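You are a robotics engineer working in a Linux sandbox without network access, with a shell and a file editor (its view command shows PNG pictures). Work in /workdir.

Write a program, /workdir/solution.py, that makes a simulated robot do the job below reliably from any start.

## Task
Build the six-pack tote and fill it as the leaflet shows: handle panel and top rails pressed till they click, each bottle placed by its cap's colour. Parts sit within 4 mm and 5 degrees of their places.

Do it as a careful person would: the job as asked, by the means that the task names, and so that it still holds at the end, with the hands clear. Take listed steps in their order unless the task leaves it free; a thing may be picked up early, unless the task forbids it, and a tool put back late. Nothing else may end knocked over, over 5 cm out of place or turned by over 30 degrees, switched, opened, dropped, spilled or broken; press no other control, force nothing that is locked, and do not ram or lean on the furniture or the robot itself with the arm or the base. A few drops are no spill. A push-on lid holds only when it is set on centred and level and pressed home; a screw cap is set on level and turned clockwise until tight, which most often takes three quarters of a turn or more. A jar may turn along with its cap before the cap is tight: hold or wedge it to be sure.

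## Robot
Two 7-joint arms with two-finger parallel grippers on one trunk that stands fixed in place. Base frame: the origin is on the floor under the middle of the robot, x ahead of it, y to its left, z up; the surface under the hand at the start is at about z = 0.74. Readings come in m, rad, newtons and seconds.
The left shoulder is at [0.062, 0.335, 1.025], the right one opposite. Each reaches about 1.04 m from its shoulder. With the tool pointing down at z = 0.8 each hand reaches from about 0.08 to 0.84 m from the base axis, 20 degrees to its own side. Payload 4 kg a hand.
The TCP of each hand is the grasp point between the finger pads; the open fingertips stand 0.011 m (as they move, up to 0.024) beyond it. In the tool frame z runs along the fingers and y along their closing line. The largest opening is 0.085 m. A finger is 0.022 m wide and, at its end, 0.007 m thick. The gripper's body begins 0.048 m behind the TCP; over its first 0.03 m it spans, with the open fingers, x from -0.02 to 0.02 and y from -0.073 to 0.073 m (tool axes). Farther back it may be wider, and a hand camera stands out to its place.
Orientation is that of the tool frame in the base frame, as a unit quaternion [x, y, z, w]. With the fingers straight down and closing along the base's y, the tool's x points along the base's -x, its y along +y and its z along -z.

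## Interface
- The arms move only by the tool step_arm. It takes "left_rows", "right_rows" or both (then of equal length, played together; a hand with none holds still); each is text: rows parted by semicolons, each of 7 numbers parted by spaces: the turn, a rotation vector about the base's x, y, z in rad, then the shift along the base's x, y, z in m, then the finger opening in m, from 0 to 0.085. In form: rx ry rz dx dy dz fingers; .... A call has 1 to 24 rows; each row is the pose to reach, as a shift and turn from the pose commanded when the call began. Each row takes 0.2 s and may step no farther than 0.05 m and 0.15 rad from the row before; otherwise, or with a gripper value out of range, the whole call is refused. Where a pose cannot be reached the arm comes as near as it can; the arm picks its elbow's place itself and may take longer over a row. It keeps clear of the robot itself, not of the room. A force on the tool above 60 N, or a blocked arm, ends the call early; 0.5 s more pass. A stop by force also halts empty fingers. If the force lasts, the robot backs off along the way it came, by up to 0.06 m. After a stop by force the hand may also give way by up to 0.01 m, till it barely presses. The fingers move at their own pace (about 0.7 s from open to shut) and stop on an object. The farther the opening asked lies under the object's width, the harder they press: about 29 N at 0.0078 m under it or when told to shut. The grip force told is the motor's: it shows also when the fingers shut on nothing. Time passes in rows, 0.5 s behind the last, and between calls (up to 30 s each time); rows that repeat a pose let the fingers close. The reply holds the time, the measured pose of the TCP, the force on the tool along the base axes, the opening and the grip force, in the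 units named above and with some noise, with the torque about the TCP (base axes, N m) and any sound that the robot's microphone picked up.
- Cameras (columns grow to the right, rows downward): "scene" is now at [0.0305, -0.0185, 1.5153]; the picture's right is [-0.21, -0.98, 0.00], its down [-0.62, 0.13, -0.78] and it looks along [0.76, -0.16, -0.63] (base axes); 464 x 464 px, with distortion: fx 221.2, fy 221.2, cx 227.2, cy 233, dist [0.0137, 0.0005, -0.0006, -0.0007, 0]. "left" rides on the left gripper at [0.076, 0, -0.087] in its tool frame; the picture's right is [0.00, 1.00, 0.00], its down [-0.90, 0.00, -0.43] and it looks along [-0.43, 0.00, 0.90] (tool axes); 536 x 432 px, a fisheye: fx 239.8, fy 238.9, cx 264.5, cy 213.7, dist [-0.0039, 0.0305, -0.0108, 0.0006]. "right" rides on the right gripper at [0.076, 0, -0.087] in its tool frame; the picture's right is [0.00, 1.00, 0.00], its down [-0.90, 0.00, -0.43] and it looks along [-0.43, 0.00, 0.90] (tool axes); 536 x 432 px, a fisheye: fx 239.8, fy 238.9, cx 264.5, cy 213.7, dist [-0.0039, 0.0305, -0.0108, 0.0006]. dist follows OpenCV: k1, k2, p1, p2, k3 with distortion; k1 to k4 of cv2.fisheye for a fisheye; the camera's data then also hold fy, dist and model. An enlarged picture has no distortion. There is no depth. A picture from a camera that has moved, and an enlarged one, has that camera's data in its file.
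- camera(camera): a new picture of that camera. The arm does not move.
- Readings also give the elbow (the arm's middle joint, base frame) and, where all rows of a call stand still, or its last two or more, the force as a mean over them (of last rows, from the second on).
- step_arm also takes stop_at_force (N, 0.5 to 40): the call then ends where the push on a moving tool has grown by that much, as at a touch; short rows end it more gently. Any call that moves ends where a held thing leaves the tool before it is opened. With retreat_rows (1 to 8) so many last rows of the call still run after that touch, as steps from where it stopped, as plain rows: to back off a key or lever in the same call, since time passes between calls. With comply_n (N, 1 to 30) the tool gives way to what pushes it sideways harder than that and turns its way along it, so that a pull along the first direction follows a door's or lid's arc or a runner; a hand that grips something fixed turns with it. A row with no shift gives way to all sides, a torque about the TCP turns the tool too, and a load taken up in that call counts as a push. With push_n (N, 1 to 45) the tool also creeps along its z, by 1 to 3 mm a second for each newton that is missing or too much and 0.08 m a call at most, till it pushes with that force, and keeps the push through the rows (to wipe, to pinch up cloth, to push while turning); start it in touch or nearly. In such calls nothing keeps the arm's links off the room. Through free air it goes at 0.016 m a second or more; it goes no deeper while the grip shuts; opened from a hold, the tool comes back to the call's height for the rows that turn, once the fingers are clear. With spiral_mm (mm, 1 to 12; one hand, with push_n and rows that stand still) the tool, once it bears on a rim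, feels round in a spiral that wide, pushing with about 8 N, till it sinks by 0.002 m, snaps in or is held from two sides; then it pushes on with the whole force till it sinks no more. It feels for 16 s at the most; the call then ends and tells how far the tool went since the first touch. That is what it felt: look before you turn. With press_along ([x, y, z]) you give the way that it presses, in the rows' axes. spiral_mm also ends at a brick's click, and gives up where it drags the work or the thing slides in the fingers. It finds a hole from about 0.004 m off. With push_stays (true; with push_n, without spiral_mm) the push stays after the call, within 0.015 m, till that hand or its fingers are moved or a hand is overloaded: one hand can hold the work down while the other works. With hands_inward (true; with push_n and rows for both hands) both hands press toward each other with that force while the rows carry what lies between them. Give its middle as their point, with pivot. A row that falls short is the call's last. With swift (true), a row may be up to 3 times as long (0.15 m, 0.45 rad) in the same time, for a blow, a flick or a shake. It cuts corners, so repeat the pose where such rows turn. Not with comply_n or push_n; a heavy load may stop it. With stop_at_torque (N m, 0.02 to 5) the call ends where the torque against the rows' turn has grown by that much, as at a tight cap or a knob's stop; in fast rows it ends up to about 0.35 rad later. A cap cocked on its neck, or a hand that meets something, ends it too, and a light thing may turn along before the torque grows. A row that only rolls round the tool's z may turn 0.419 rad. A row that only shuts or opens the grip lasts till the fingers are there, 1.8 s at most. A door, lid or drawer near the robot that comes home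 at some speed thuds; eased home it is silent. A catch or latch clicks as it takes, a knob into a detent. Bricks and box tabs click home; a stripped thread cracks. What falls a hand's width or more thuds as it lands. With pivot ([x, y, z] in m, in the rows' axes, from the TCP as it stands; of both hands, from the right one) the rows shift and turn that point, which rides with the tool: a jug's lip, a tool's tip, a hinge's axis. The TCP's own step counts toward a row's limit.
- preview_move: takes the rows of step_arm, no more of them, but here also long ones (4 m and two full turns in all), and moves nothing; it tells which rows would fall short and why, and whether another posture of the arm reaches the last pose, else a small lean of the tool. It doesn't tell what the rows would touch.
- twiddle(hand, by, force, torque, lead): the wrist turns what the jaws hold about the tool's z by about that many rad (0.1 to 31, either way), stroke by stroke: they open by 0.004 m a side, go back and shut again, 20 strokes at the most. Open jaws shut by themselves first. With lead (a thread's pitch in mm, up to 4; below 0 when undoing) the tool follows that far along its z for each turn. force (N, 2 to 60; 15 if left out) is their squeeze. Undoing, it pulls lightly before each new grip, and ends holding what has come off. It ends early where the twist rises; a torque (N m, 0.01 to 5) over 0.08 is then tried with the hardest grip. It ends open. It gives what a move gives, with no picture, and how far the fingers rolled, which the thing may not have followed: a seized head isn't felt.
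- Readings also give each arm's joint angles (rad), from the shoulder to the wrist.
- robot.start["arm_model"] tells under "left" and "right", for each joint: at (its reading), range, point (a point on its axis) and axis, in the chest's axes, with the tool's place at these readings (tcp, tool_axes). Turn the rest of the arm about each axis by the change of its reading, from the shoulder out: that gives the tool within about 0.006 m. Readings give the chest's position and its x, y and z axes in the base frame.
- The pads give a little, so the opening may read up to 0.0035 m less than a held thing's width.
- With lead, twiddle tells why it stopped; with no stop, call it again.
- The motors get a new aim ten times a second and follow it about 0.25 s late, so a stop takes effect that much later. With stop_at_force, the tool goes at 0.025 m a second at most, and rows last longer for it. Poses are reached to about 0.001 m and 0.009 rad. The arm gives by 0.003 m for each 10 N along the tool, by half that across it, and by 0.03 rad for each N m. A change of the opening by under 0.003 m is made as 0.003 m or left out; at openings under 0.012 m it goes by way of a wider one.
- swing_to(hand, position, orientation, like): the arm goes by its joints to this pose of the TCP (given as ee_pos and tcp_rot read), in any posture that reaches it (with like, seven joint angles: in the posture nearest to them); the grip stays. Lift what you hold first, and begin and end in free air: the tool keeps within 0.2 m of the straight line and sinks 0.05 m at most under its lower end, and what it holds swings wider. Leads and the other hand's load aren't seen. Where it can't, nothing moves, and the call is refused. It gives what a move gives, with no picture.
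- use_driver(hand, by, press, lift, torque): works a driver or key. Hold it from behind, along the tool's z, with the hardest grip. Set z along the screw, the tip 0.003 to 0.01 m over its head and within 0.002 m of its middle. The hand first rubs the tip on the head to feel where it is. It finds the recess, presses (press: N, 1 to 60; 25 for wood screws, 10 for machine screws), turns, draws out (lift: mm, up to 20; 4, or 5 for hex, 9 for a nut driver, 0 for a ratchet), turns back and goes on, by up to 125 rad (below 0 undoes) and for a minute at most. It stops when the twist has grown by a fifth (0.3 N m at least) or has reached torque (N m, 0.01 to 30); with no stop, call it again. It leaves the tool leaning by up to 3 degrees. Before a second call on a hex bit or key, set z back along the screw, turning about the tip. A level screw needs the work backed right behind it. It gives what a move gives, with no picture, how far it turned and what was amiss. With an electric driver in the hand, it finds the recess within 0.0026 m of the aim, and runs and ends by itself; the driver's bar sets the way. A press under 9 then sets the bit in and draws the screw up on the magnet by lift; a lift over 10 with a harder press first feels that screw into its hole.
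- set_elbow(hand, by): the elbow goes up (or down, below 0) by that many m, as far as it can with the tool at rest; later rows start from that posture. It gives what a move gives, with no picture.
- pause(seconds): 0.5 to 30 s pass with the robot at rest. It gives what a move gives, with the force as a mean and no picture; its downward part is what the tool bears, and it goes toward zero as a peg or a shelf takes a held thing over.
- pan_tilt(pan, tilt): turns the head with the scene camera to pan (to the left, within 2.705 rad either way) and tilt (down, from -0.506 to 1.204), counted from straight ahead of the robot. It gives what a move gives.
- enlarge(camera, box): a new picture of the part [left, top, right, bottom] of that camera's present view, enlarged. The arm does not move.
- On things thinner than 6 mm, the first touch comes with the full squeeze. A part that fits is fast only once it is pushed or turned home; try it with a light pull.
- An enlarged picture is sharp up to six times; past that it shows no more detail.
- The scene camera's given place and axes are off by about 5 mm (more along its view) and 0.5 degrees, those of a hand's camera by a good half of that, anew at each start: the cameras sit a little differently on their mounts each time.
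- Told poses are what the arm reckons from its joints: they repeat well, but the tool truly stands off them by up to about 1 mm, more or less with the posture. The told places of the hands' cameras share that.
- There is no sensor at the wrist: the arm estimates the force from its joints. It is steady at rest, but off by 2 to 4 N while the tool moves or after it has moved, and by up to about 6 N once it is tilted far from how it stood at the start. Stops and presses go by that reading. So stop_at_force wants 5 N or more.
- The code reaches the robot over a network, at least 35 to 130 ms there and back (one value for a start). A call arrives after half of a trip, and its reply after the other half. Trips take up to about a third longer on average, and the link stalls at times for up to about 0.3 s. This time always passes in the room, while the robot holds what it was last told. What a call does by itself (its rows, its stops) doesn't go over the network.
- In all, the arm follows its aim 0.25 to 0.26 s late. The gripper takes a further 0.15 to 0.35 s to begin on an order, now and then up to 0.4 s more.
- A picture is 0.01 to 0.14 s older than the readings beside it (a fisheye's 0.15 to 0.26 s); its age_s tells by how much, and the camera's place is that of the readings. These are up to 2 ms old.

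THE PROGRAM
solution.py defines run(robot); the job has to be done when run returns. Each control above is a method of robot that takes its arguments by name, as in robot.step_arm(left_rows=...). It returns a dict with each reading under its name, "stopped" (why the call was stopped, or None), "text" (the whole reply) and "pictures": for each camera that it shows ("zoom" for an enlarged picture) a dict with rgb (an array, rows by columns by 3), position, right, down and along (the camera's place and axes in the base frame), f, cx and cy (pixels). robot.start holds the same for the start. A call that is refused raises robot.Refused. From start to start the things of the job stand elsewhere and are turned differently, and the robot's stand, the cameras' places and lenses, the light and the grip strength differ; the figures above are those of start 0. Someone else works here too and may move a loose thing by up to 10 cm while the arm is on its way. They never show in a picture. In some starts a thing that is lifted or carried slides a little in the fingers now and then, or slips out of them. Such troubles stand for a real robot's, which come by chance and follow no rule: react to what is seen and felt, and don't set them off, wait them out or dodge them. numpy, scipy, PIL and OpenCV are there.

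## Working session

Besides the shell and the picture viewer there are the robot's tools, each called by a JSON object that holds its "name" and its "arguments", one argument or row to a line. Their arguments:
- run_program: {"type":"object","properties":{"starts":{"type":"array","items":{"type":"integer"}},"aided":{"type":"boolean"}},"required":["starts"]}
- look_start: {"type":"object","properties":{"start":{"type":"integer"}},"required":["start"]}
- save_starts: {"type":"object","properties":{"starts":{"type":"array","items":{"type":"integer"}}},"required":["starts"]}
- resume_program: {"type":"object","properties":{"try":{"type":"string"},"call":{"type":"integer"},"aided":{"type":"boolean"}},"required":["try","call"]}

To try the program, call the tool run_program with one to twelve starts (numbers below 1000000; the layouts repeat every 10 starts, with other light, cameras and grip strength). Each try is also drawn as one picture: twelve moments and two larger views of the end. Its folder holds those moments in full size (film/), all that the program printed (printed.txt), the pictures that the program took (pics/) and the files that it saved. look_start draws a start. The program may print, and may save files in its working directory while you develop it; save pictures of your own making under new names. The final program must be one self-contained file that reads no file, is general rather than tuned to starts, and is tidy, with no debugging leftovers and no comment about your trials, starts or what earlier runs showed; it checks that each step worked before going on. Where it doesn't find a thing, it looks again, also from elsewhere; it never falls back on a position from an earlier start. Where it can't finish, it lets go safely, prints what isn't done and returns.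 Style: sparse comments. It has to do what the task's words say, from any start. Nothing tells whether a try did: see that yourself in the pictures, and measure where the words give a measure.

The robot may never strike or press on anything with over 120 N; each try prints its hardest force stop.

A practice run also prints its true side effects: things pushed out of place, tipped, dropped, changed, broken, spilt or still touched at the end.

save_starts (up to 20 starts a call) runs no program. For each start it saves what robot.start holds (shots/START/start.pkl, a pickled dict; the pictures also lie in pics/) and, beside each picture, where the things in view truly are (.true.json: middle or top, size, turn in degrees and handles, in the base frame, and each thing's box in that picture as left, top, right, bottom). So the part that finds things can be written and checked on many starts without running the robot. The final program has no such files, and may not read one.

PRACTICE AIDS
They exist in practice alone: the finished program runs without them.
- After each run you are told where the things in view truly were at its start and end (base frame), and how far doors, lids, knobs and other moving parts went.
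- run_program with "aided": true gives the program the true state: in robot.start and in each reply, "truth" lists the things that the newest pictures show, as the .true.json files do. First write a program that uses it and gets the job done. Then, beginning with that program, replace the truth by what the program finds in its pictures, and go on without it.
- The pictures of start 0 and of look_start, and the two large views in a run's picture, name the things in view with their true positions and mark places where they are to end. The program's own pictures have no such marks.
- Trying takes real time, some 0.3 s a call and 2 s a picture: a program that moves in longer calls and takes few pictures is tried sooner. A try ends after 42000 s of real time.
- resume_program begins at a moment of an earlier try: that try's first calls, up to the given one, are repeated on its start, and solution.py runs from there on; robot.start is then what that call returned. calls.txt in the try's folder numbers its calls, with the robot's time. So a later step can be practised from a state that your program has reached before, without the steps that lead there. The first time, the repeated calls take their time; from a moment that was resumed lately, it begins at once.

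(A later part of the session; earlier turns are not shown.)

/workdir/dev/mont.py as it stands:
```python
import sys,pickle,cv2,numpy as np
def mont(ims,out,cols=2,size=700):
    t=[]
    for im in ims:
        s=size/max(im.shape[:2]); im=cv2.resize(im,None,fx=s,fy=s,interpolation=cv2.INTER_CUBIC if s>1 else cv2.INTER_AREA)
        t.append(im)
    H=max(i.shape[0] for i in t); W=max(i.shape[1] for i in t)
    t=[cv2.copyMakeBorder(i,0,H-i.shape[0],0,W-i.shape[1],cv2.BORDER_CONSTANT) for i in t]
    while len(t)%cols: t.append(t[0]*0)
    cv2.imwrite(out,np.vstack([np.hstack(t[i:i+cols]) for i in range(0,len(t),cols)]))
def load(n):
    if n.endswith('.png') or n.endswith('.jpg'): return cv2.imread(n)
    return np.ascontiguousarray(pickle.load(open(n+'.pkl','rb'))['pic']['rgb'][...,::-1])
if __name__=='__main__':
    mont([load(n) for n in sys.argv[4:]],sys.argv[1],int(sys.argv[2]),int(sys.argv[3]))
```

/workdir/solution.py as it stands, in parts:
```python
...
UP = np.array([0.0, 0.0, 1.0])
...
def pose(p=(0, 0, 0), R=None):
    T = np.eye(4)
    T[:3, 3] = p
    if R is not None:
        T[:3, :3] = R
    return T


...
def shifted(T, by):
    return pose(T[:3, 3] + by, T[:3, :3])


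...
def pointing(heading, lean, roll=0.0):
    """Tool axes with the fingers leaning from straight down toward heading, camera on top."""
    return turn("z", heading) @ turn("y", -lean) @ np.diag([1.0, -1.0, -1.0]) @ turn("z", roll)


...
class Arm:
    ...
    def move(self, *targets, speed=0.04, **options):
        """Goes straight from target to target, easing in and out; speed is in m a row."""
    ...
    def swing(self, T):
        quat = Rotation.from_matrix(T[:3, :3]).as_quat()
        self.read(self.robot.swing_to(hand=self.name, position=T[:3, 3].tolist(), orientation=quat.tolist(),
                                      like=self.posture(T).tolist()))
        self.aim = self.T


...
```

```bash
cd /workdir; cat dev/ex4.py dev/off.py; cat runs/006_start7/printed.txt | cut -c1-220 | head -150
```

```text
def run(robot):
    L, R = Arm(robot, 'left'), Arm(robot, 'right')
    def rep(a, T, tag=''):
        d = offset(T, a.T); d = np.r_[T[:3,:3]@d[:3]/MM, T[:3,:3]@d[3:]/DEG]
        print(tag, np.round(d, 2).tolist(), a.force.tolist(), np.round(a.q, 2).tolist(), np.round(a.elbow, 2).tolist())
    for a in (L, R):
        a.move(pose((.42, a.side*.3, 1.15), a.T[:3, :3]))
        T = pose((.4, a.side*.6, 1.15), pointing(a.side*35, 20)); a.swing(T); print(a.posture(T).round(2)); rep(a, T)
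    robot.pan_tilt(pan=-.18, tilt=.85); robot.camera(camera='scene')
    for T in (pose((.70, -.155, .90), pointing(90, 20)), pose((.555, -.05, .87), pointing(0, 45))):
        R.move(shifted(T, .12*UP)); R.move(shifted(T, .01*UP)); rep(R, shifted(T, .01*UP), 'arrive')
        for i in range(2): R.send([R.aim]*3); rep(R, shifted(T, .01*UP), 'wait')
        R.move(shifted(T, .005*UP)); rep(R, shifted(T, .005*UP), 'down5')
        G = shifted(T, .003*UP)
        for i in range(4): R.move(nudged(R.aim, offset(R.T, G))); rep(R, G, 'trim')
        for i in range(5): G = shifted(G, -.001*UP); R.move(shifted(R.aim, -.001*UP)); rep(R, G, 'down1')
        for i in range(4): G = shifted(G, [.0003, 0, 0]); R.move(shifted(R.aim, [.0003, 0, 0])); rep(R, G, 'x+')
        for i in range(4): G = shifted(G, [0, -.0003, 0]); R.move(shifted(R.aim, [0, -.0003, 0])); rep(R, G, 'y-')
        G = shifted(G, -.03*UP); print(R.move(shifted(R.aim, -.03*UP), speed=.004, stop_at_force=5)); rep(R, G, 'guard')
        R.move(shifted(T, .12*UP))
    F = flat(.747, -.148, .756, -5)
    G = F @ pose((0, -.119, 0), pointing(0, 25)); G = shifted(G, UP*.019)
    R.opening = .014; R.move(shifted(G, .1*UP)); R.move(shifted(G, .02*UP)); R.settle(shifted(G, .02*UP)); robot.camera(camera='right')
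    print(R.move(shifted(R.aim, -.02*UP), speed=.005, stop_at_force=6)); rep(R, G); print(R.grip(0)); rep(R, G); robot.camera(camera='right')
    R.move(shifted(R.aim, .001*UP)); G = flat(.70, -.148, .757, 0) @ inv(F) @ G; R.move(G, speed=.01); rep(R, G); robot.camera(camera='right')
    G = shifted(G, [-.025, 0, 0]); R.move(G, speed=.01)
    R.grip(.014); R.move(shifted(G, .1*UP)); robot.camera(camera='right')
    print(robot.pause(seconds=.5)['text'])
import pickle,glob,time
for f in sorted(glob.glob('/workdir/src/[a-y]_*.py')): exec(compile(open(f).read(),f,'exec'))
exec(open('/workdir/dev/mont.py').read().split("if __name__")[0])
np.set_printoptions(precision=3,suppress=True,linewidth=200)
def L(n): return pickle.load(open(n+'.pkl','rb'))
def tool(d,h): return pose(d['state'][h+'_ee_pos'],Rotation.from_quat(d['state'][h+'_tcp_rot']).as_matrix())
def V(n,mount=np.zeros(6)):
    d=L(n); bl=[(gripper_shape(d['state'][h+'_gripper_width']),tool(d,h)) for h in HANDS]
    if d['cam']!='scene':
        for h,b in zip(HANDS,bl):
            if h==d['cam']: b[0].solids=b[0].solids[:-1]
    v=View(d['pic'],d['cam'],mount,blockers=bl); v.d=d; return v
def draw(view,bodies,others=(),s=2,gain=1.2):
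    im=cv2.resize(np.clip(view.picture['rgb'][...,::-1]*gain,0,255).astype(np.uint8),None,fx=s,fy=s,interpolation=cv2.INTER_CUBIC)
    obs=[p for b in bodies for p in b.placed()]+list(others)
    for b in bodies:
        e=Edges(b,view,obs,1.5,7)
        if not e.count: continue
        ok=((np.abs(e.steps)<1.5*np.hypot(.6,.3*e.scale)[:,None])*e.strength).max(1)>.25
        for p,o in zip(e.pixels,ok): cv2.circle(im,tuple(np.round(((p+.5)*s-.5)*8).astype(int)),10,(0,255,0) if o else (0,0,255),-1,cv2.LINE_AA,3)
    return im
def residuals(views,body,others=(),minn=3):
    """per model edge: mean outward residual in mm"""
    for shape,T in body.placed():
        E=np.array(shape.edges); out={}
        for v in views:
            e=Edges(body,v,body.placed()+list(others),1.5,4)
            if not e.count: continue
            P=apply(inv(T),e.points)
            w=e.strength*np.exp(-.5*(e.steps/(1.0*e.scale[:,None]))**2); k=w.argmax(1); r=e.steps[np.arange(e.count),k]/e.scale; ok=w.max(1)>.25
            for i,(a,b,n1,n2) in enumerate(E):
                t=np.clip((P-a)@(b-a)/np.sum((b-a)**2),0,1); on=(np.linalg.norm(a+t[:,None]*(b-a)-P,axis=1)<1e-5)&ok
                if on.sum()>=minn: out.setdefault(i,[]).append('%+.2f(%d)'%(np.median(r[on]),on.sum()))
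        for i in sorted(out): print(np.round(E[i,0]/MM,1),np.round(E[i,1]/MM,1),' '.join(out[i]))
def show(T): return '[%.1f %.1f %.1f] rpy %s'%(*(T[:3,3]/MM),np.round(Rotation.from_matrix(T[:3,:3]).as_euler('xyz',degrees=True),2))
[-0.69  0.03  0.    1.55 -0.03  1.21  0.09]
 [0.3, 0.1, 0.3, 0.21, 0.02, 0.02] [-0.8, -2.7, -0.6] [-0.52, 0.03, 0.18, 1.56, -0.03, 1.21, 0.09] [0.07, 0.34, 1.44]
[-0.69  0.03  0.    1.55 -0.03  1.21  0.09]
 [0.2, 0.1, -0.1, 0.38, -0.05, -0.04] [0.3, 0.1, -0.4] [-0.39, 0.03, 0.32, 1.56, -0.05, 1.21, 0.11] [0.07, -0.34, 1.44]
arrive [-0.2, -0.1, 0.0, -0.05, -0.09, 0.07] [-1.2, 0.8, 2.3] [0.02, 0.95, -0.22, 0.87, -0.17, 1.28, 1.47] [0.4, -0.33, 1.27]
wait [-0.2, -0.1, 0.0, 0.03, -0.17, 0.05] [-1.7, -0.4, 1.8] [0.02, 0.94, -0.22, 0.87, -0.17, 1.28, 1.47] [0.4, -0.33, 1.27]
wait [-0.2, -0.1, 0.0, 0.03, -0.17, 0.05] [-1.7, -0.3, 1.7] [0.02, 0.94, -0.22, 0.87, -0.17, 1.28, 1.47] [0.4, -0.33, 1.27]
down5 [-0.0, -0.0, 0.1, 0.03, -0.17, 0.05] [1.4, -0.5, -0.1] [0.02, 0.95, -0.22, 0.88, -0.17, 1.27, 1.47] [0.4, -0.33, 1.27]
trim [-0.3, -0.0, -0.4, -0.05, -0.09, 0.07] [-1.3, 1.1, 1.1] [0.02, 0.95, -0.22, 0.88, -0.17, 1.26, 1.47] [0.4, -0.33, 1.27]
trim [-0.1, -0.1, 0.9, 0.03, -0.17, 0.05] [-1.8, 0.9, 0.1] [0.02, 0.95, -0.22, 0.88, -0.17, 1.27, 1.47] [0.4, -0.33, 1.27]
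trim [-0.0, -0.3, -0.5, 0.03, -0.17, 0.05] [-0.9, 1.0, 0.4] [0.02, 0.95, -0.22, 0.88, -0.17, 1.26, 1.47] [0.4, -0.33, 1.27]
trim [0.2, -0.3, -0.7, 0.12, 0.4, 0.07] [-0.1, -0.3, 0.2] [0.02, 0.96, -0.22, 0.87, -0.17, 1.28, 1.47] [0.4, -0.33, 1.27]
down1 [0.2, -0.3, 0.5, -0.05, 0.41, -0.01] [-0.4, -0.2, 0.2] [0.02, 0.96, -0.22, 0.87, -0.17, 1.28, 1.47] [0.4, -0.33, 1.27]
down1 [0.4, -0.3, -0.1, -0.05, 0.41, -0.01] [-0.6, 1.2, 1.1] [0.02, 0.96, -0.22, 0.87, -0.17, 1.28, 1.47] [0.4, -0.33, 1.27]
down1 [0.2, -0.1, -0.2, -0.05, 0.41, -0.01] [-1.4, 1.3, 0.9] [0.02, 0.96, -0.22, 0.87, -0.17, 1.28, 1.47] [0.4, -0.33, 1.27]
down1 [0.2, -0.1, 0.6, -0.05, 0.41, -0.01] [-1.4, 1.2, 0.9] [0.02, 0.96, -0.22, 0.87, -0.17, 1.27, 1.47] [0.4, -0.33, 1.27]
down1 [0.4, -0.3, 0.5, -0.05, 0.41, -0.01] [-1.1, 1.6, 0.6] [0.02, 0.96, -0.22, 0.88, -0.17, 1.27, 1.47] [0.4, -0.33, 1.27]
x+ [0.2, -0.3, 0.6, -0.05, 0.41, -0.01] [-1.2, 1.5, 0.7] [0.02, 0.96, -0.22, 0.88, -0.17, 1.27, 1.47] [0.4, -0.33, 1.27]
x+ [-0.1, 0.9, -0.5, -0.05, 0.41, -0.01] [-0.3, 0.0, 0.9] [0.02, 0.96, -0.22, 0.88, -0.17, 1.27, 1.47] [0.41, -0.33, 1.27]
x+ [0.4, 0.3, 0.4, -0.05, 0.41, -0.01] [-0.5, 1.1, 0.0] [0.02, 0.97, -0.22, 0.87, -0.17, 1.28, 1.47] [0.4, -0.33, 1.26]
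x+ [0.1, 0.3, 0.4, -0.05, 0.41, -0.01] [-0.6, 1.1, 0.1] [0.02, 0.97, -0.22, 0.87, -0.17, 1.28, 1.47] [0.4, -0.33, 1.26]
y- [0.1, 0.6, 0.5, -0.05, 0.41, -0.01] [-0.4, 1.1, 0.2] [0.02, 0.97, -0.22, 0.87, -0.17, 1.28, 1.47] [0.4, -0.33, 1.26]
y- [0.0, -0.1, -0.6, 0.12, 0.4, 0.07] [-3.0, 1.8, 0.6] [0.02, 0.97, -0.22, 0.87, -0.17, 1.27, 1.47] [0.41, -0.33, 1.26]
y- [0.0, 0.3, -0.6, 0.03, 0.33, -0.02] [-2.9, 1.9, 0.8] [0.02, 0.97, -0.22, 0.87, -0.17, 1.27, 1.47] [0.41, -0.33, 1.26]
y- [0.0, 0.7, -0.6, 0.03, 0.33, -0.02] [-2.9, 2.1, 0.8] [0.02, 0.97, -0.22, 0.87, -0.17, 1.27, 1.47] [0.41, -0.33, 1.26]
stopped in row 7 (right hand): the force on the tool changed by as much as was asked; the commanded pose now lies on the row's line, as far along as the tool got
guard [0.2, 0.5, 10.8, 0.03, 0.33, -0.02] [0.3, -0.6, 1.3] [0.02, 0.98, -0.23, 0.9, -0.17, 1.23, 1.48] [0.41, -0.33, 1.26]
arrive [0.1, -0.3, -0.4, -0.02, -0.18, -0.26] [1.1, -0.5, 0.0] [1.38, 0.75, 0.87, 2.05, -0.3, -0.04, -0.53] [0.12, -0.05, 1.33]
wait [0.0, -0.2, -0.2, 0.09, -0.18, -0.21] [0.8, -0.3, 0.0] [1.38, 0.75, 0.87, 2.05, -0.3, -0.04, -0.53] [0.12, -0.05, 1.33]
wait [-0.0, -0.2, -0.3, 0.09, -0.18, -0.21] [1.0, -0.5, 0.0] [1.38, 0.75, 0.87, 2.05, -0.3, -0.04, -0.53] [0.12, -0.05, 1.33]
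down5 [0.4, -0.2, -0.4, 0.13, -0.18, -0.32] [-0.5, 0.0, 1.4] [1.37, 0.76, 0.85, 2.05, -0.31, -0.05, -0.54] [0.13, -0.04, 1.33]
trim [-0.9, -0.3, 0.3, 0.02, -0.03, 0.26] [-0.5, 0.1, 1.0] [1.36, 0.75, 0.84, 2.06, -0.3, -0.06, -0.53] [0.13, -0.05, 1.33]
trim [0.5, 0.7, 0.1, 0.02, -0.03, 0.26] [-0.1, -0.2, 0.9] [1.36, 0.76, 0.84, 2.05, -0.3, -0.06, -0.53] [0.13, -0.05, 1.33]
trim [0.4, -0.4, 0.2, 0.03, -0.13, -0.36] [-1.2, 0.7, 1.3] [1.36, 0.76, 0.85, 2.05, -0.31, -0.05, -0.54] [0.13, -0.04, 1.33]
trim [-0.8, -0.1, -0.0, -0.34, 0.44, 0.23] [1.4, -0.3, 2.2] [1.36, 0.75, 0.84, 2.05, -0.3, -0.04, -0.53] [0.13, -0.05, 1.33]
down1 [-0.6, 0.1, -0.7, -0.3, 0.48, 0.12] [1.1, 0.0, 2.2] [1.36, 0.76, 0.84, 2.04, -0.3, -0.04, -0.53] [0.13, -0.05, 1.33]
down1 [-0.4, 0.0, -0.9, -0.3, 0.48, 0.12] [-0.8, -0.5, 1.5] [1.36, 0.76, 0.84, 2.05, -0.3, -0.05, -0.53] [0.13, -0.05, 1.33]
down1 [-0.5, 0.1, -0.8, -0.3, 0.48, 0.12] [-1.6, 0.0, 0.9] [1.35, 0.76, 0.84, 2.05, -0.3, -0.05, -0.53] [0.13, -0.05, 1.33]
down1 [-0.5, -0.1, 0.2, -0.3, 0.48, 0.12] [-1.7, 0.0, 1.0] [1.35, 0.76, 0.84, 2.05, -0.3, -0.05, -0.53] [0.13, -0.05, 1.33]
down1 [-0.6, 0.3, -0.4, -0.3, 0.44, 0.12] [-1.2, 0.9, 1.9] [1.35, 0.76, 0.83, 2.05, -0.3, -0.06, -0.53] [0.13, -0.04, 1.33]
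x+ [-0.9, 0.0, -0.9, -0.3, 0.48, 0.12] [0.1, 0.0, 1.4] [1.35, 0.76, 0.83, 2.05, -0.3, -0.06, -0.53] [0.13, -0.04, 1.32]
x+ [0.0, -0.3, -0.8, -0.3, 0.48, 0.12] [0.5, 1.3, 1.0] [1.35, 0.76, 0.83, 2.05, -0.3, -0.06, -0.53] [0.13, -0.04, 1.32]
x+ [-0.4, -0.2, -0.7, -0.3, 0.48, 0.12] [0.3, 1.5, 0.9] [1.35, 0.76, 0.83, 2.05, -0.3, -0.06, -0.53] [0.13, -0.04, 1.32]
x+ [-0.7, -0.2, -0.7, -0.3, 0.48, 0.12] [0.5, 1.3, 1.2] [1.35, 0.76, 0.83, 2.05, -0.3, -0.06, -0.53] [0.13, -0.04, 1.32]
y- [-0.7, 0.1, -0.7, -0.3, 0.48, 0.12] [0.6, 1.4, 0.9] [1.35, 0.76, 0.83, 2.05, -0.3, -0.06, -0.53] [0.13, -0.04, 1.32]
y- [-0.7, 0.4, -0.7, -0.3, 0.48, 0.12] [0.4, 1.5, 1.0] [1.35, 0.76, 0.83, 2.05, -0.3, -0.06, -0.53] [0.13, -0.04, 1.32]
y- [-0.7, 0.7, -0.7, -0.3, 0.48, 0.12] [0.5, 1.3, 1.0] [1.35, 0.76, 0.83, 2.05, -0.3, -0.06, -0.53] [0.13, -0.04, 1.32]
y- [-0.1, -0.2, -0.8, -0.3, 0.48, 0.12] [0.2, 1.1, 0.7] [1.34, 0.76, 0.83, 2.05, -0.3, -0.06, -0.53] [0.13, -0.04, 1.33]
None
guard [-0.4, -0.5, -0.4, -0.3, 0.48, 0.12] [-0.6, -1.2, 2.0] [1.3, 0.82, 0.76, 2.06, -0.31, -0.13, -0.55] [0.15, -0.03, 1.31]
None
 [-0.53, 0.05, -0.1, -0.06, -0.09, -0.06] [-1.3, -1.4, 0.2] [0.31, 0.93, 0.32, 1.47, -0.4, 0.36, 0.08] [0.38, -0.23, 1.28]
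0.0095
 [0.17, 0.55, 0.0, -0.06, -0.09, -0.06] [-1.7, 1.4, 0.1] [0.31, 0.93, 0.31, 1.47, -0.4, 0.36, 0.08] [0.38, -0.23, 1.28]
 [0.2, -0.6, 0.4, 0.3, -0.29, -1.34] [2.7, -2.0, 1.0] [0.26, 0.86, 0.22, 1.62, -0.39, 0.25, 0.18] [0.37, -0.26, 1.3]
t: 93.9
left_ee_pos: [0.4003, 0.6, 1.1503]
left_tcp_rot: [0.939, 0.295, 0.166, -0.055]
left_ft_force: [-0.7, -1.9, -0.2]
left_mean force: [-0.63, -2.06, -0.25]
left_ft_torque: [0.27, -0.22, -0.04]
left_gripper_width: 0.0851
left_grasp_force: 0.1
left_joint angles: [-0.522, 0.028, 0.176, 1.557, -0.033, 1.206, 0.094]
left_elbow: [0.069, 0.341, 1.4452]
right_ee_pos: [0.6748, -0.2672, 0.8753]
right_tcp_rot: [0.976, -0.001, 0.218, 0.0]
right_ft_force: [-1.3, -0.1, 0.5]
right_mean force: [-1.22, -0.11, 0.31]
right_ft_torque: [0.07, 0.07, 0.02]
right_gripper_width: 0.0143
right_grasp_force: 0.1
right_joint angles: [0.346, 0.651, 0.34, 1.662, -0.368, 0.438, 0.183]
right_elbow: [0.3029, -0.249, 1.3581]
chest position: [0.0, 0.0001, 1.0249]
chest axes: [[1.0, 0.0, 0.0], [0.0, 1.0, 0.0], [0.0, 0.0, 1.0]]
head pan, tilt: [-0.18, 0.852]
```

View /workdir/runs/006_start7/film.png

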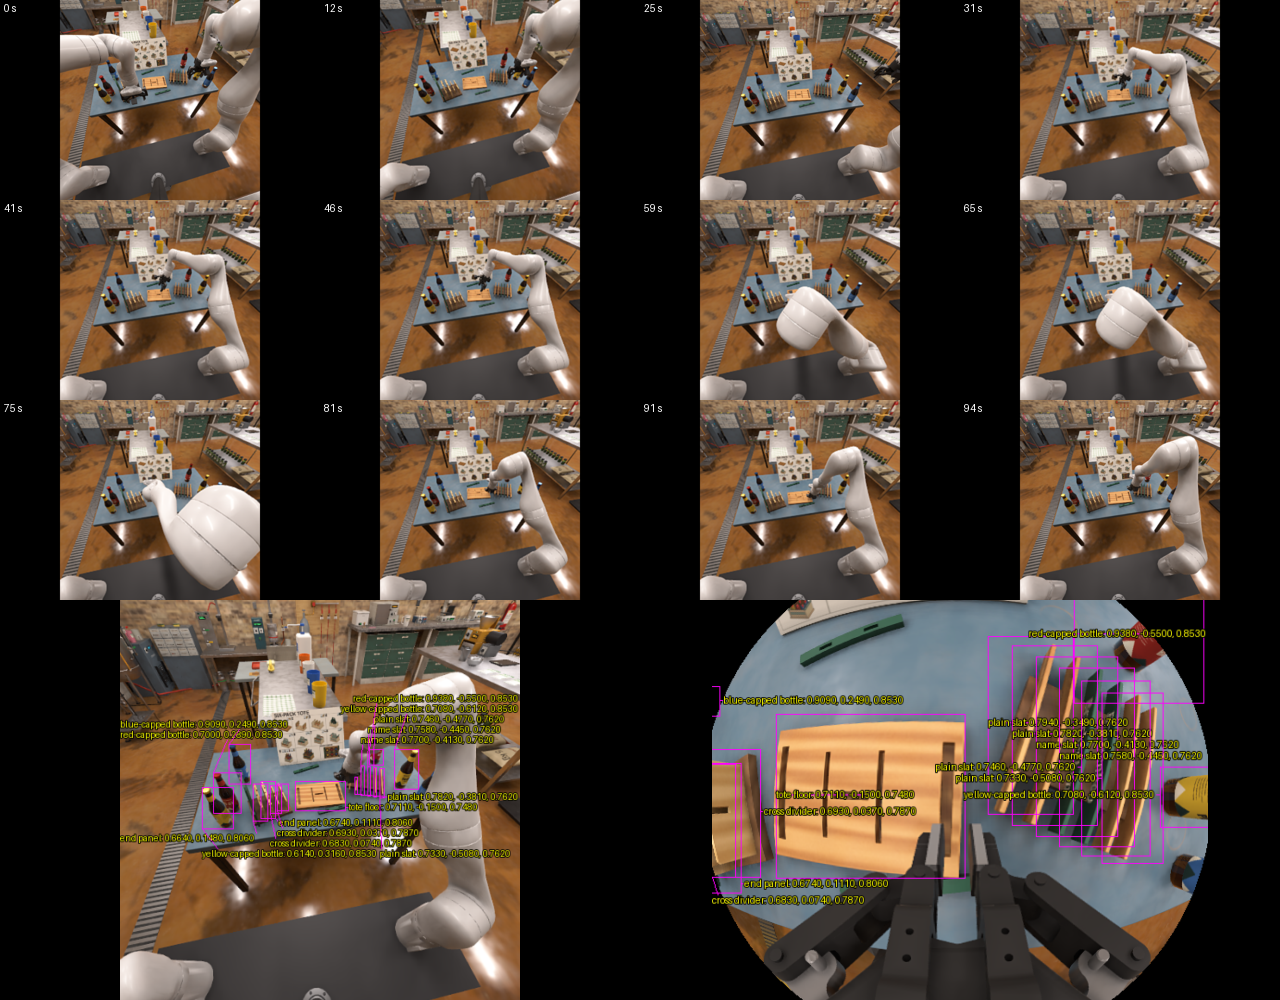

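```bash
cd /workdir; cat dev/mont.py; python3 - <<'E'
import cv2,numpy as np
p='runs/006_start7/pics/'
a=[cv2.imread(p+n) for n in ['073_right.png','076_right.png','080_right.png','085_right.png']]
m=np.vstack([np.hstack(a[:2]),np.hstack(a[2:])])
s=cv2.resize(cv2.imread(p+'008_scene.png'),(864,864),interpolation=cv2.INTER_CUBIC)
cv2.imwrite('/tmp/m.png',np.hstack([m,s]))
E
cat runs/006_start7/calls.txt | head -20; cat shots/7/pics/000_scene.true.json | head -60
```

```text
import sys,pickle,cv2,numpy as np
def mont(ims,out,cols=2,size=700):
    t=[]
    for im in ims:
        s=size/max(im.shape[:2]); im=cv2.resize(im,None,fx=s,fy=s,interpolation=cv2.INTER_CUBIC if s>1 else cv2.INTER_AREA)
        t.append(im)
    H=max(i.shape[0] for i in t); W=max(i.shape[1] for i in t)
    t=[cv2.copyMakeBorder(i,0,H-i.shape[0],0,W-i.shape[1],cv2.BORDER_CONSTANT) for i in t]
    while len(t)%cols: t.append(t[0]*0)
    cv2.imwrite(out,np.vstack([np.hstack(t[i:i+cols]) for i in range(0,len(t),cols)]))
def load(n):
    if n.endswith('.png') or n.endswith('.jpg'): return cv2.imread(n)
    return np.ascontiguousarray(pickle.load(open(n+'.pkl','rb'))['pic']['rgb'][...,::-1])
if __name__=='__main__':
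    mont([load(n) for n in sys.argv[4:]],sys.argv[1],int(sys.argv[2]),int(sys.argv[3]))
1 2.5 s step_arm
2 11.8 s swing_to
3 13.7 s step_arm
4 23.6 s swing_to
5 24.7 s pan_tilt
6 24.8 s camera
7 29.4 s step_arm
8 30.7 s step_arm
9 31.8 s step_arm
10 33.0 s step_arm
11 33.8 s step_arm
12 34.5 s step_arm
13 35.2 s step_arm
14 36.0 s step_arm
15 36.8 s step_arm
16 37.5 s step_arm
17 38.2 s step_arm
18 39.0 s step_arm
19 39.8 s step_arm
20 40.5 s step_arm
{"time_s": 0.0, "things": [{"name": "tote floor", "centre": [0.747, -0.148, 0.748], "size": [0.248, 0.168, 0.016], "yaw": -95.0, "tilt": 0, "foot_top_z": [0.74, 0.756], "box": [190, 176, 248, 209]}, {"name": "end panel", "centre": [0.674, 0.111, 0.806], "size": [0.012, 0.164, 0.118], "yaw": -75.0, "tilt": 0, "foot_top_z": [0.746, 0.865]}, {"name": "cross divider", "centre": [0.693, 0.037, 0.787], "size": [0.135, 0.006, 0.082], "yaw": 15.0, "tilt": 0, "foot_top_z": [0.746, 0.828]}, {"name": "end panel", "centre": [0.664, 0.148, 0.806], "size": [0.012, 0.164, 0.118], "yaw": -75.0, "tilt": 0, "foot_top_z": [0.746, 0.865], "box": [140, 187, 162, 231]}, {"name": "cross divider", "centre": [0.683, 0.074, 0.787], "size": [0.135, 0.006, 0.082], "yaw": 15.0, "tilt": 0, "foot_top_z": [0.746, 0.828]}, {"name": "plain slat", "centre": [0.794, -0.349, 0.762], "size": [0.215, 0.006, 0.032], "yaw": -21.0, "tilt": 0, "foot_top_z": [0.746, 0.778], "box": [255, 160, 259, 195]}, {"name": "plain slat", "centre": [0.782, -0.381, 0.762], "size": [0.215, 0.006, 0.032], "yaw": -21.0, "tilt": 0, "foot_top_z": [0.746, 0.778], "box": [262, 159, 266, 195]}, {"name": "name slat", "centre": [0.77, -0.413, 0.762], "size": [0.215, 0.006, 0.032], "yaw": -21.0, "tilt": 0, "foot_top_z": [0.746, 0.778], "box": [270, 160, 273, 195]}, {"name": "name slat", "centre":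 [0.758, -0.445, 0.762], "size": [0.215, 0.006, 0.032], "yaw": -21.0, "tilt": 0, "foot_top_z": [0.746, 0.778], "box": [277, 161, 279, 196]}, {"name": "plain slat", "centre": [0.746, -0.477, 0.762], "size": [0.215, 0.006, 0.032], "yaw": -21.0, "tilt": 0, "foot_top_z": [0.746, 0.778], "box": [284, 161, 288, 197]}, {"name": "plain slat", "centre": [0.733, -0.508, 0.762], "size": [0.215, 0.006, 0.032], "yaw": -21.0, "tilt": 0, "foot_top_z": [0.746, 0.778], "box": [291, 162, 295, 198]}, {"name": "yellow-capped bottle", "centre": [0.614, 0.316, 0.853], "size": [0.061, 0.061, 0.226], "yaw": 98.0, "tilt": 0, "foot_top_z": [0.74, 0.966], "box": [79, 194, 121, 241]}, {"name": "red-capped bottle", "centre": [0.7, 0.289, 0.853], "size": [0.061, 0.061, 0.226], "yaw": -102.0, "tilt": 0, "foot_top_z": [0.74, 0.966], "box": [90, 175, 128, 223]}, {"name": "blue-capped bottle", "centre": [0.909, 0.249, 0.853], "size": [0.061, 0.061, 0.226], "yaw": -120.0, "tilt": 0, "foot_top_z": [0.74, 0.966], "box": [106, 138, 137, 187]}, {"name": "yellow-capped bottle", "centre": [0.708, -0.612, 0.853], "size": [0.061, 0.061, 0.226], "yaw": -80.0, "tilt": 0, "foot_top_z": [0.74, 0.966], "box": [308, 165, 329, 186]}, {"name": "red-capped bottle", "centre": [0.938, -0.55, 0.853], "size": [0.061, 0.061, 0.226], "yaw": -44.0, "tilt": 0, "foot_top_z": [0.74, 0.966], "box": [279, 110, 298, 159]}]}
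```

View /tmp/m.png

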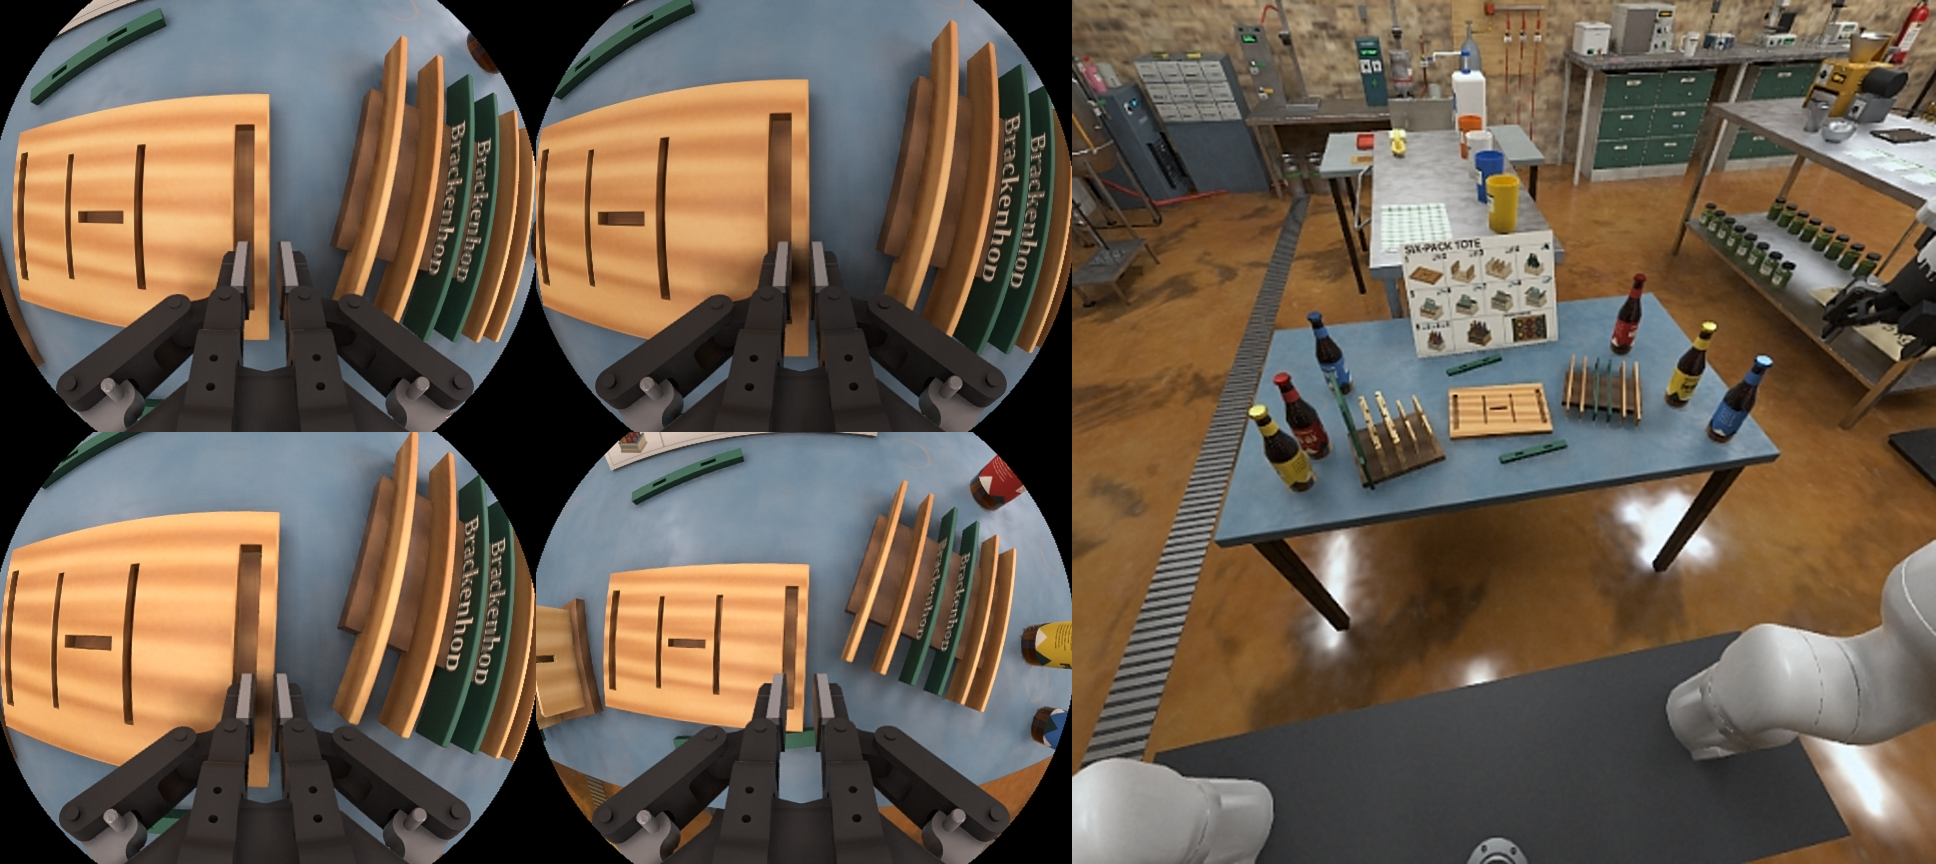

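```bash
cd /workdir; python3 - <<'E'
import pickle,numpy as np
d=pickle.load(open('shots/7/start.pkl','rb'))
print(d.keys()); print(np.round(d['arm_model']['left']['range'],2).tolist())
for k,p in d['pictures'].items(): print(k,{a:b for a,b in p.items() if a!='rgb'})
E
cat > dev/ex5.py <<'E'
def run(robot):
    import pickle
    L, R = Arm(robot, 'left'), Arm(robot, 'right')
    log = {}
    def shot(name, cam, box=None):
        r = robot.enlarge(camera=cam, box=box) if box else robot.camera(camera=cam)
        p = dict(list(r['pictures'].values())[0]); 
        log[name] = dict(pic=p, cam=cam, L=(L.T, L.width, L.elbow), R=(R.T, R.width, R.elbow))
    park = {}
    for a in (L, R):
        a.move(pose((.42, a.side*.3, 1.15), a.T[:3, :3]))
        park[a] = pose((.4, a.side*.6, 1.15), pointing(a.side*35, 20)); a.swing(park[a])
    robot.pan_tilt(pan=-.18, tilt=.85); shot('full', 'scene')
    shot('table', 'scene', [70, 50, 390, 370])
    shot('z0', 'scene', [80, 140, 220, 280]); shot('z1', 'scene', [165, 115, 305, 255]); shot('z2', 'scene', [250, 115, 390, 255])
    shot('leaf', 'scene', [165, 110, 275, 220])
    for a, views in ((R, [((.62,-.16,.95),0,25), ((.68,-.22,.93),70,15), ((.66,-.42,.93),0,15)]), (L, [((.62,-.10,.97),-25,35), ((.66,-.05,1.0),-80,25), ((.56,.09,1.02),0,20)])):
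        for i, (p, h, l) in enumerate(views):
            T = pose(p, pointing(h, l))
            if i == 0: a.move(shifted(T, .15*UP))
            a.move(T, T); shot(f'{a.name}{i}', a.name)
        a.move(shifted(T, .15*UP)); a.move(park[a])
    pickle.dump(dict(log=log, start={k: v for k, v in robot.start.items() if k != 'pictures'}), open('survey.pkl', 'wb'))
E
cat src/[a-d]_*.py dev/ex5.py > solution.py
```

```text
dict_keys(['stopped', 'text', 't', 'left_ee_pos', 'left_tcp_rot', 'left_ft_force', 'left_ft_torque', 'left_gripper_width', 'left_grasp_force', 'left_joint angles', 'left_elbow', 'right_ee_pos', 'right_tcp_rot', 'right_ft_force', 'right_ft_torque', 'right_gripper_width', 'right_grasp_force', 'right_joint angles', 'right_elbow', 'chest position', 'chest axes', 'head pan, tilt', 'pictures', 'arm_model'])
[[-3.05, 3.05], [-2.2, 2.2], [-3.05, 3.05], [0.03, 2.53], [-3.05, 3.05], [-2.04, 2.04], [-3.05, 3.05]]
scene {'position': array([ 0.0155, -0.0174,  1.4919]), 'right': array([-0.2369, -0.9715,  0.    ]), 'down': array([-0.8005,  0.1952, -0.5667]), 'along': array([ 0.5506, -0.1342, -0.8239]), 'f': 221.3, 'cx': 227.2, 'cy': 233.0, 'fy': 221.3, 'dist': array([ 0.0137,  0.0005, -0.0006, -0.0007,  0.    ]), 'model': 'radial', 'age_s': 0.046}
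right {'position': array([ 0.4014, -0.4063,  1.0985]), 'right': array([0.0016, 1.    , 0.002 ]), 'down': array([ 0.9024, -0.0023,  0.4308]), 'along': array([ 0.4308,  0.001 , -0.9024]), 'f': 239.8, 'cx': 264.5, 'cy': 213.7, 'fy': 238.9, 'dist': array([-0.0039,  0.0305, -0.0108,  0.0006]), 'model': 'fisheye', 'age_s': 0.169}
left {'position': array([0.2978, 0.035 , 1.0979]), 'right': array([ 1.6e-03,  1.0e+00, -8.0e-04]), 'down': array([ 0.9025, -0.0011,  0.4305]), 'along': array([ 0.4305, -0.0014, -0.9025]), 'f': 239.8, 'cx': 264.5, 'cy': 213.7, 'fy': 238.9, 'dist': array([-0.0039,  0.0305, -0.0108,  0.0006]), 'model': 'fisheye', 'age_s': 0.218}
```

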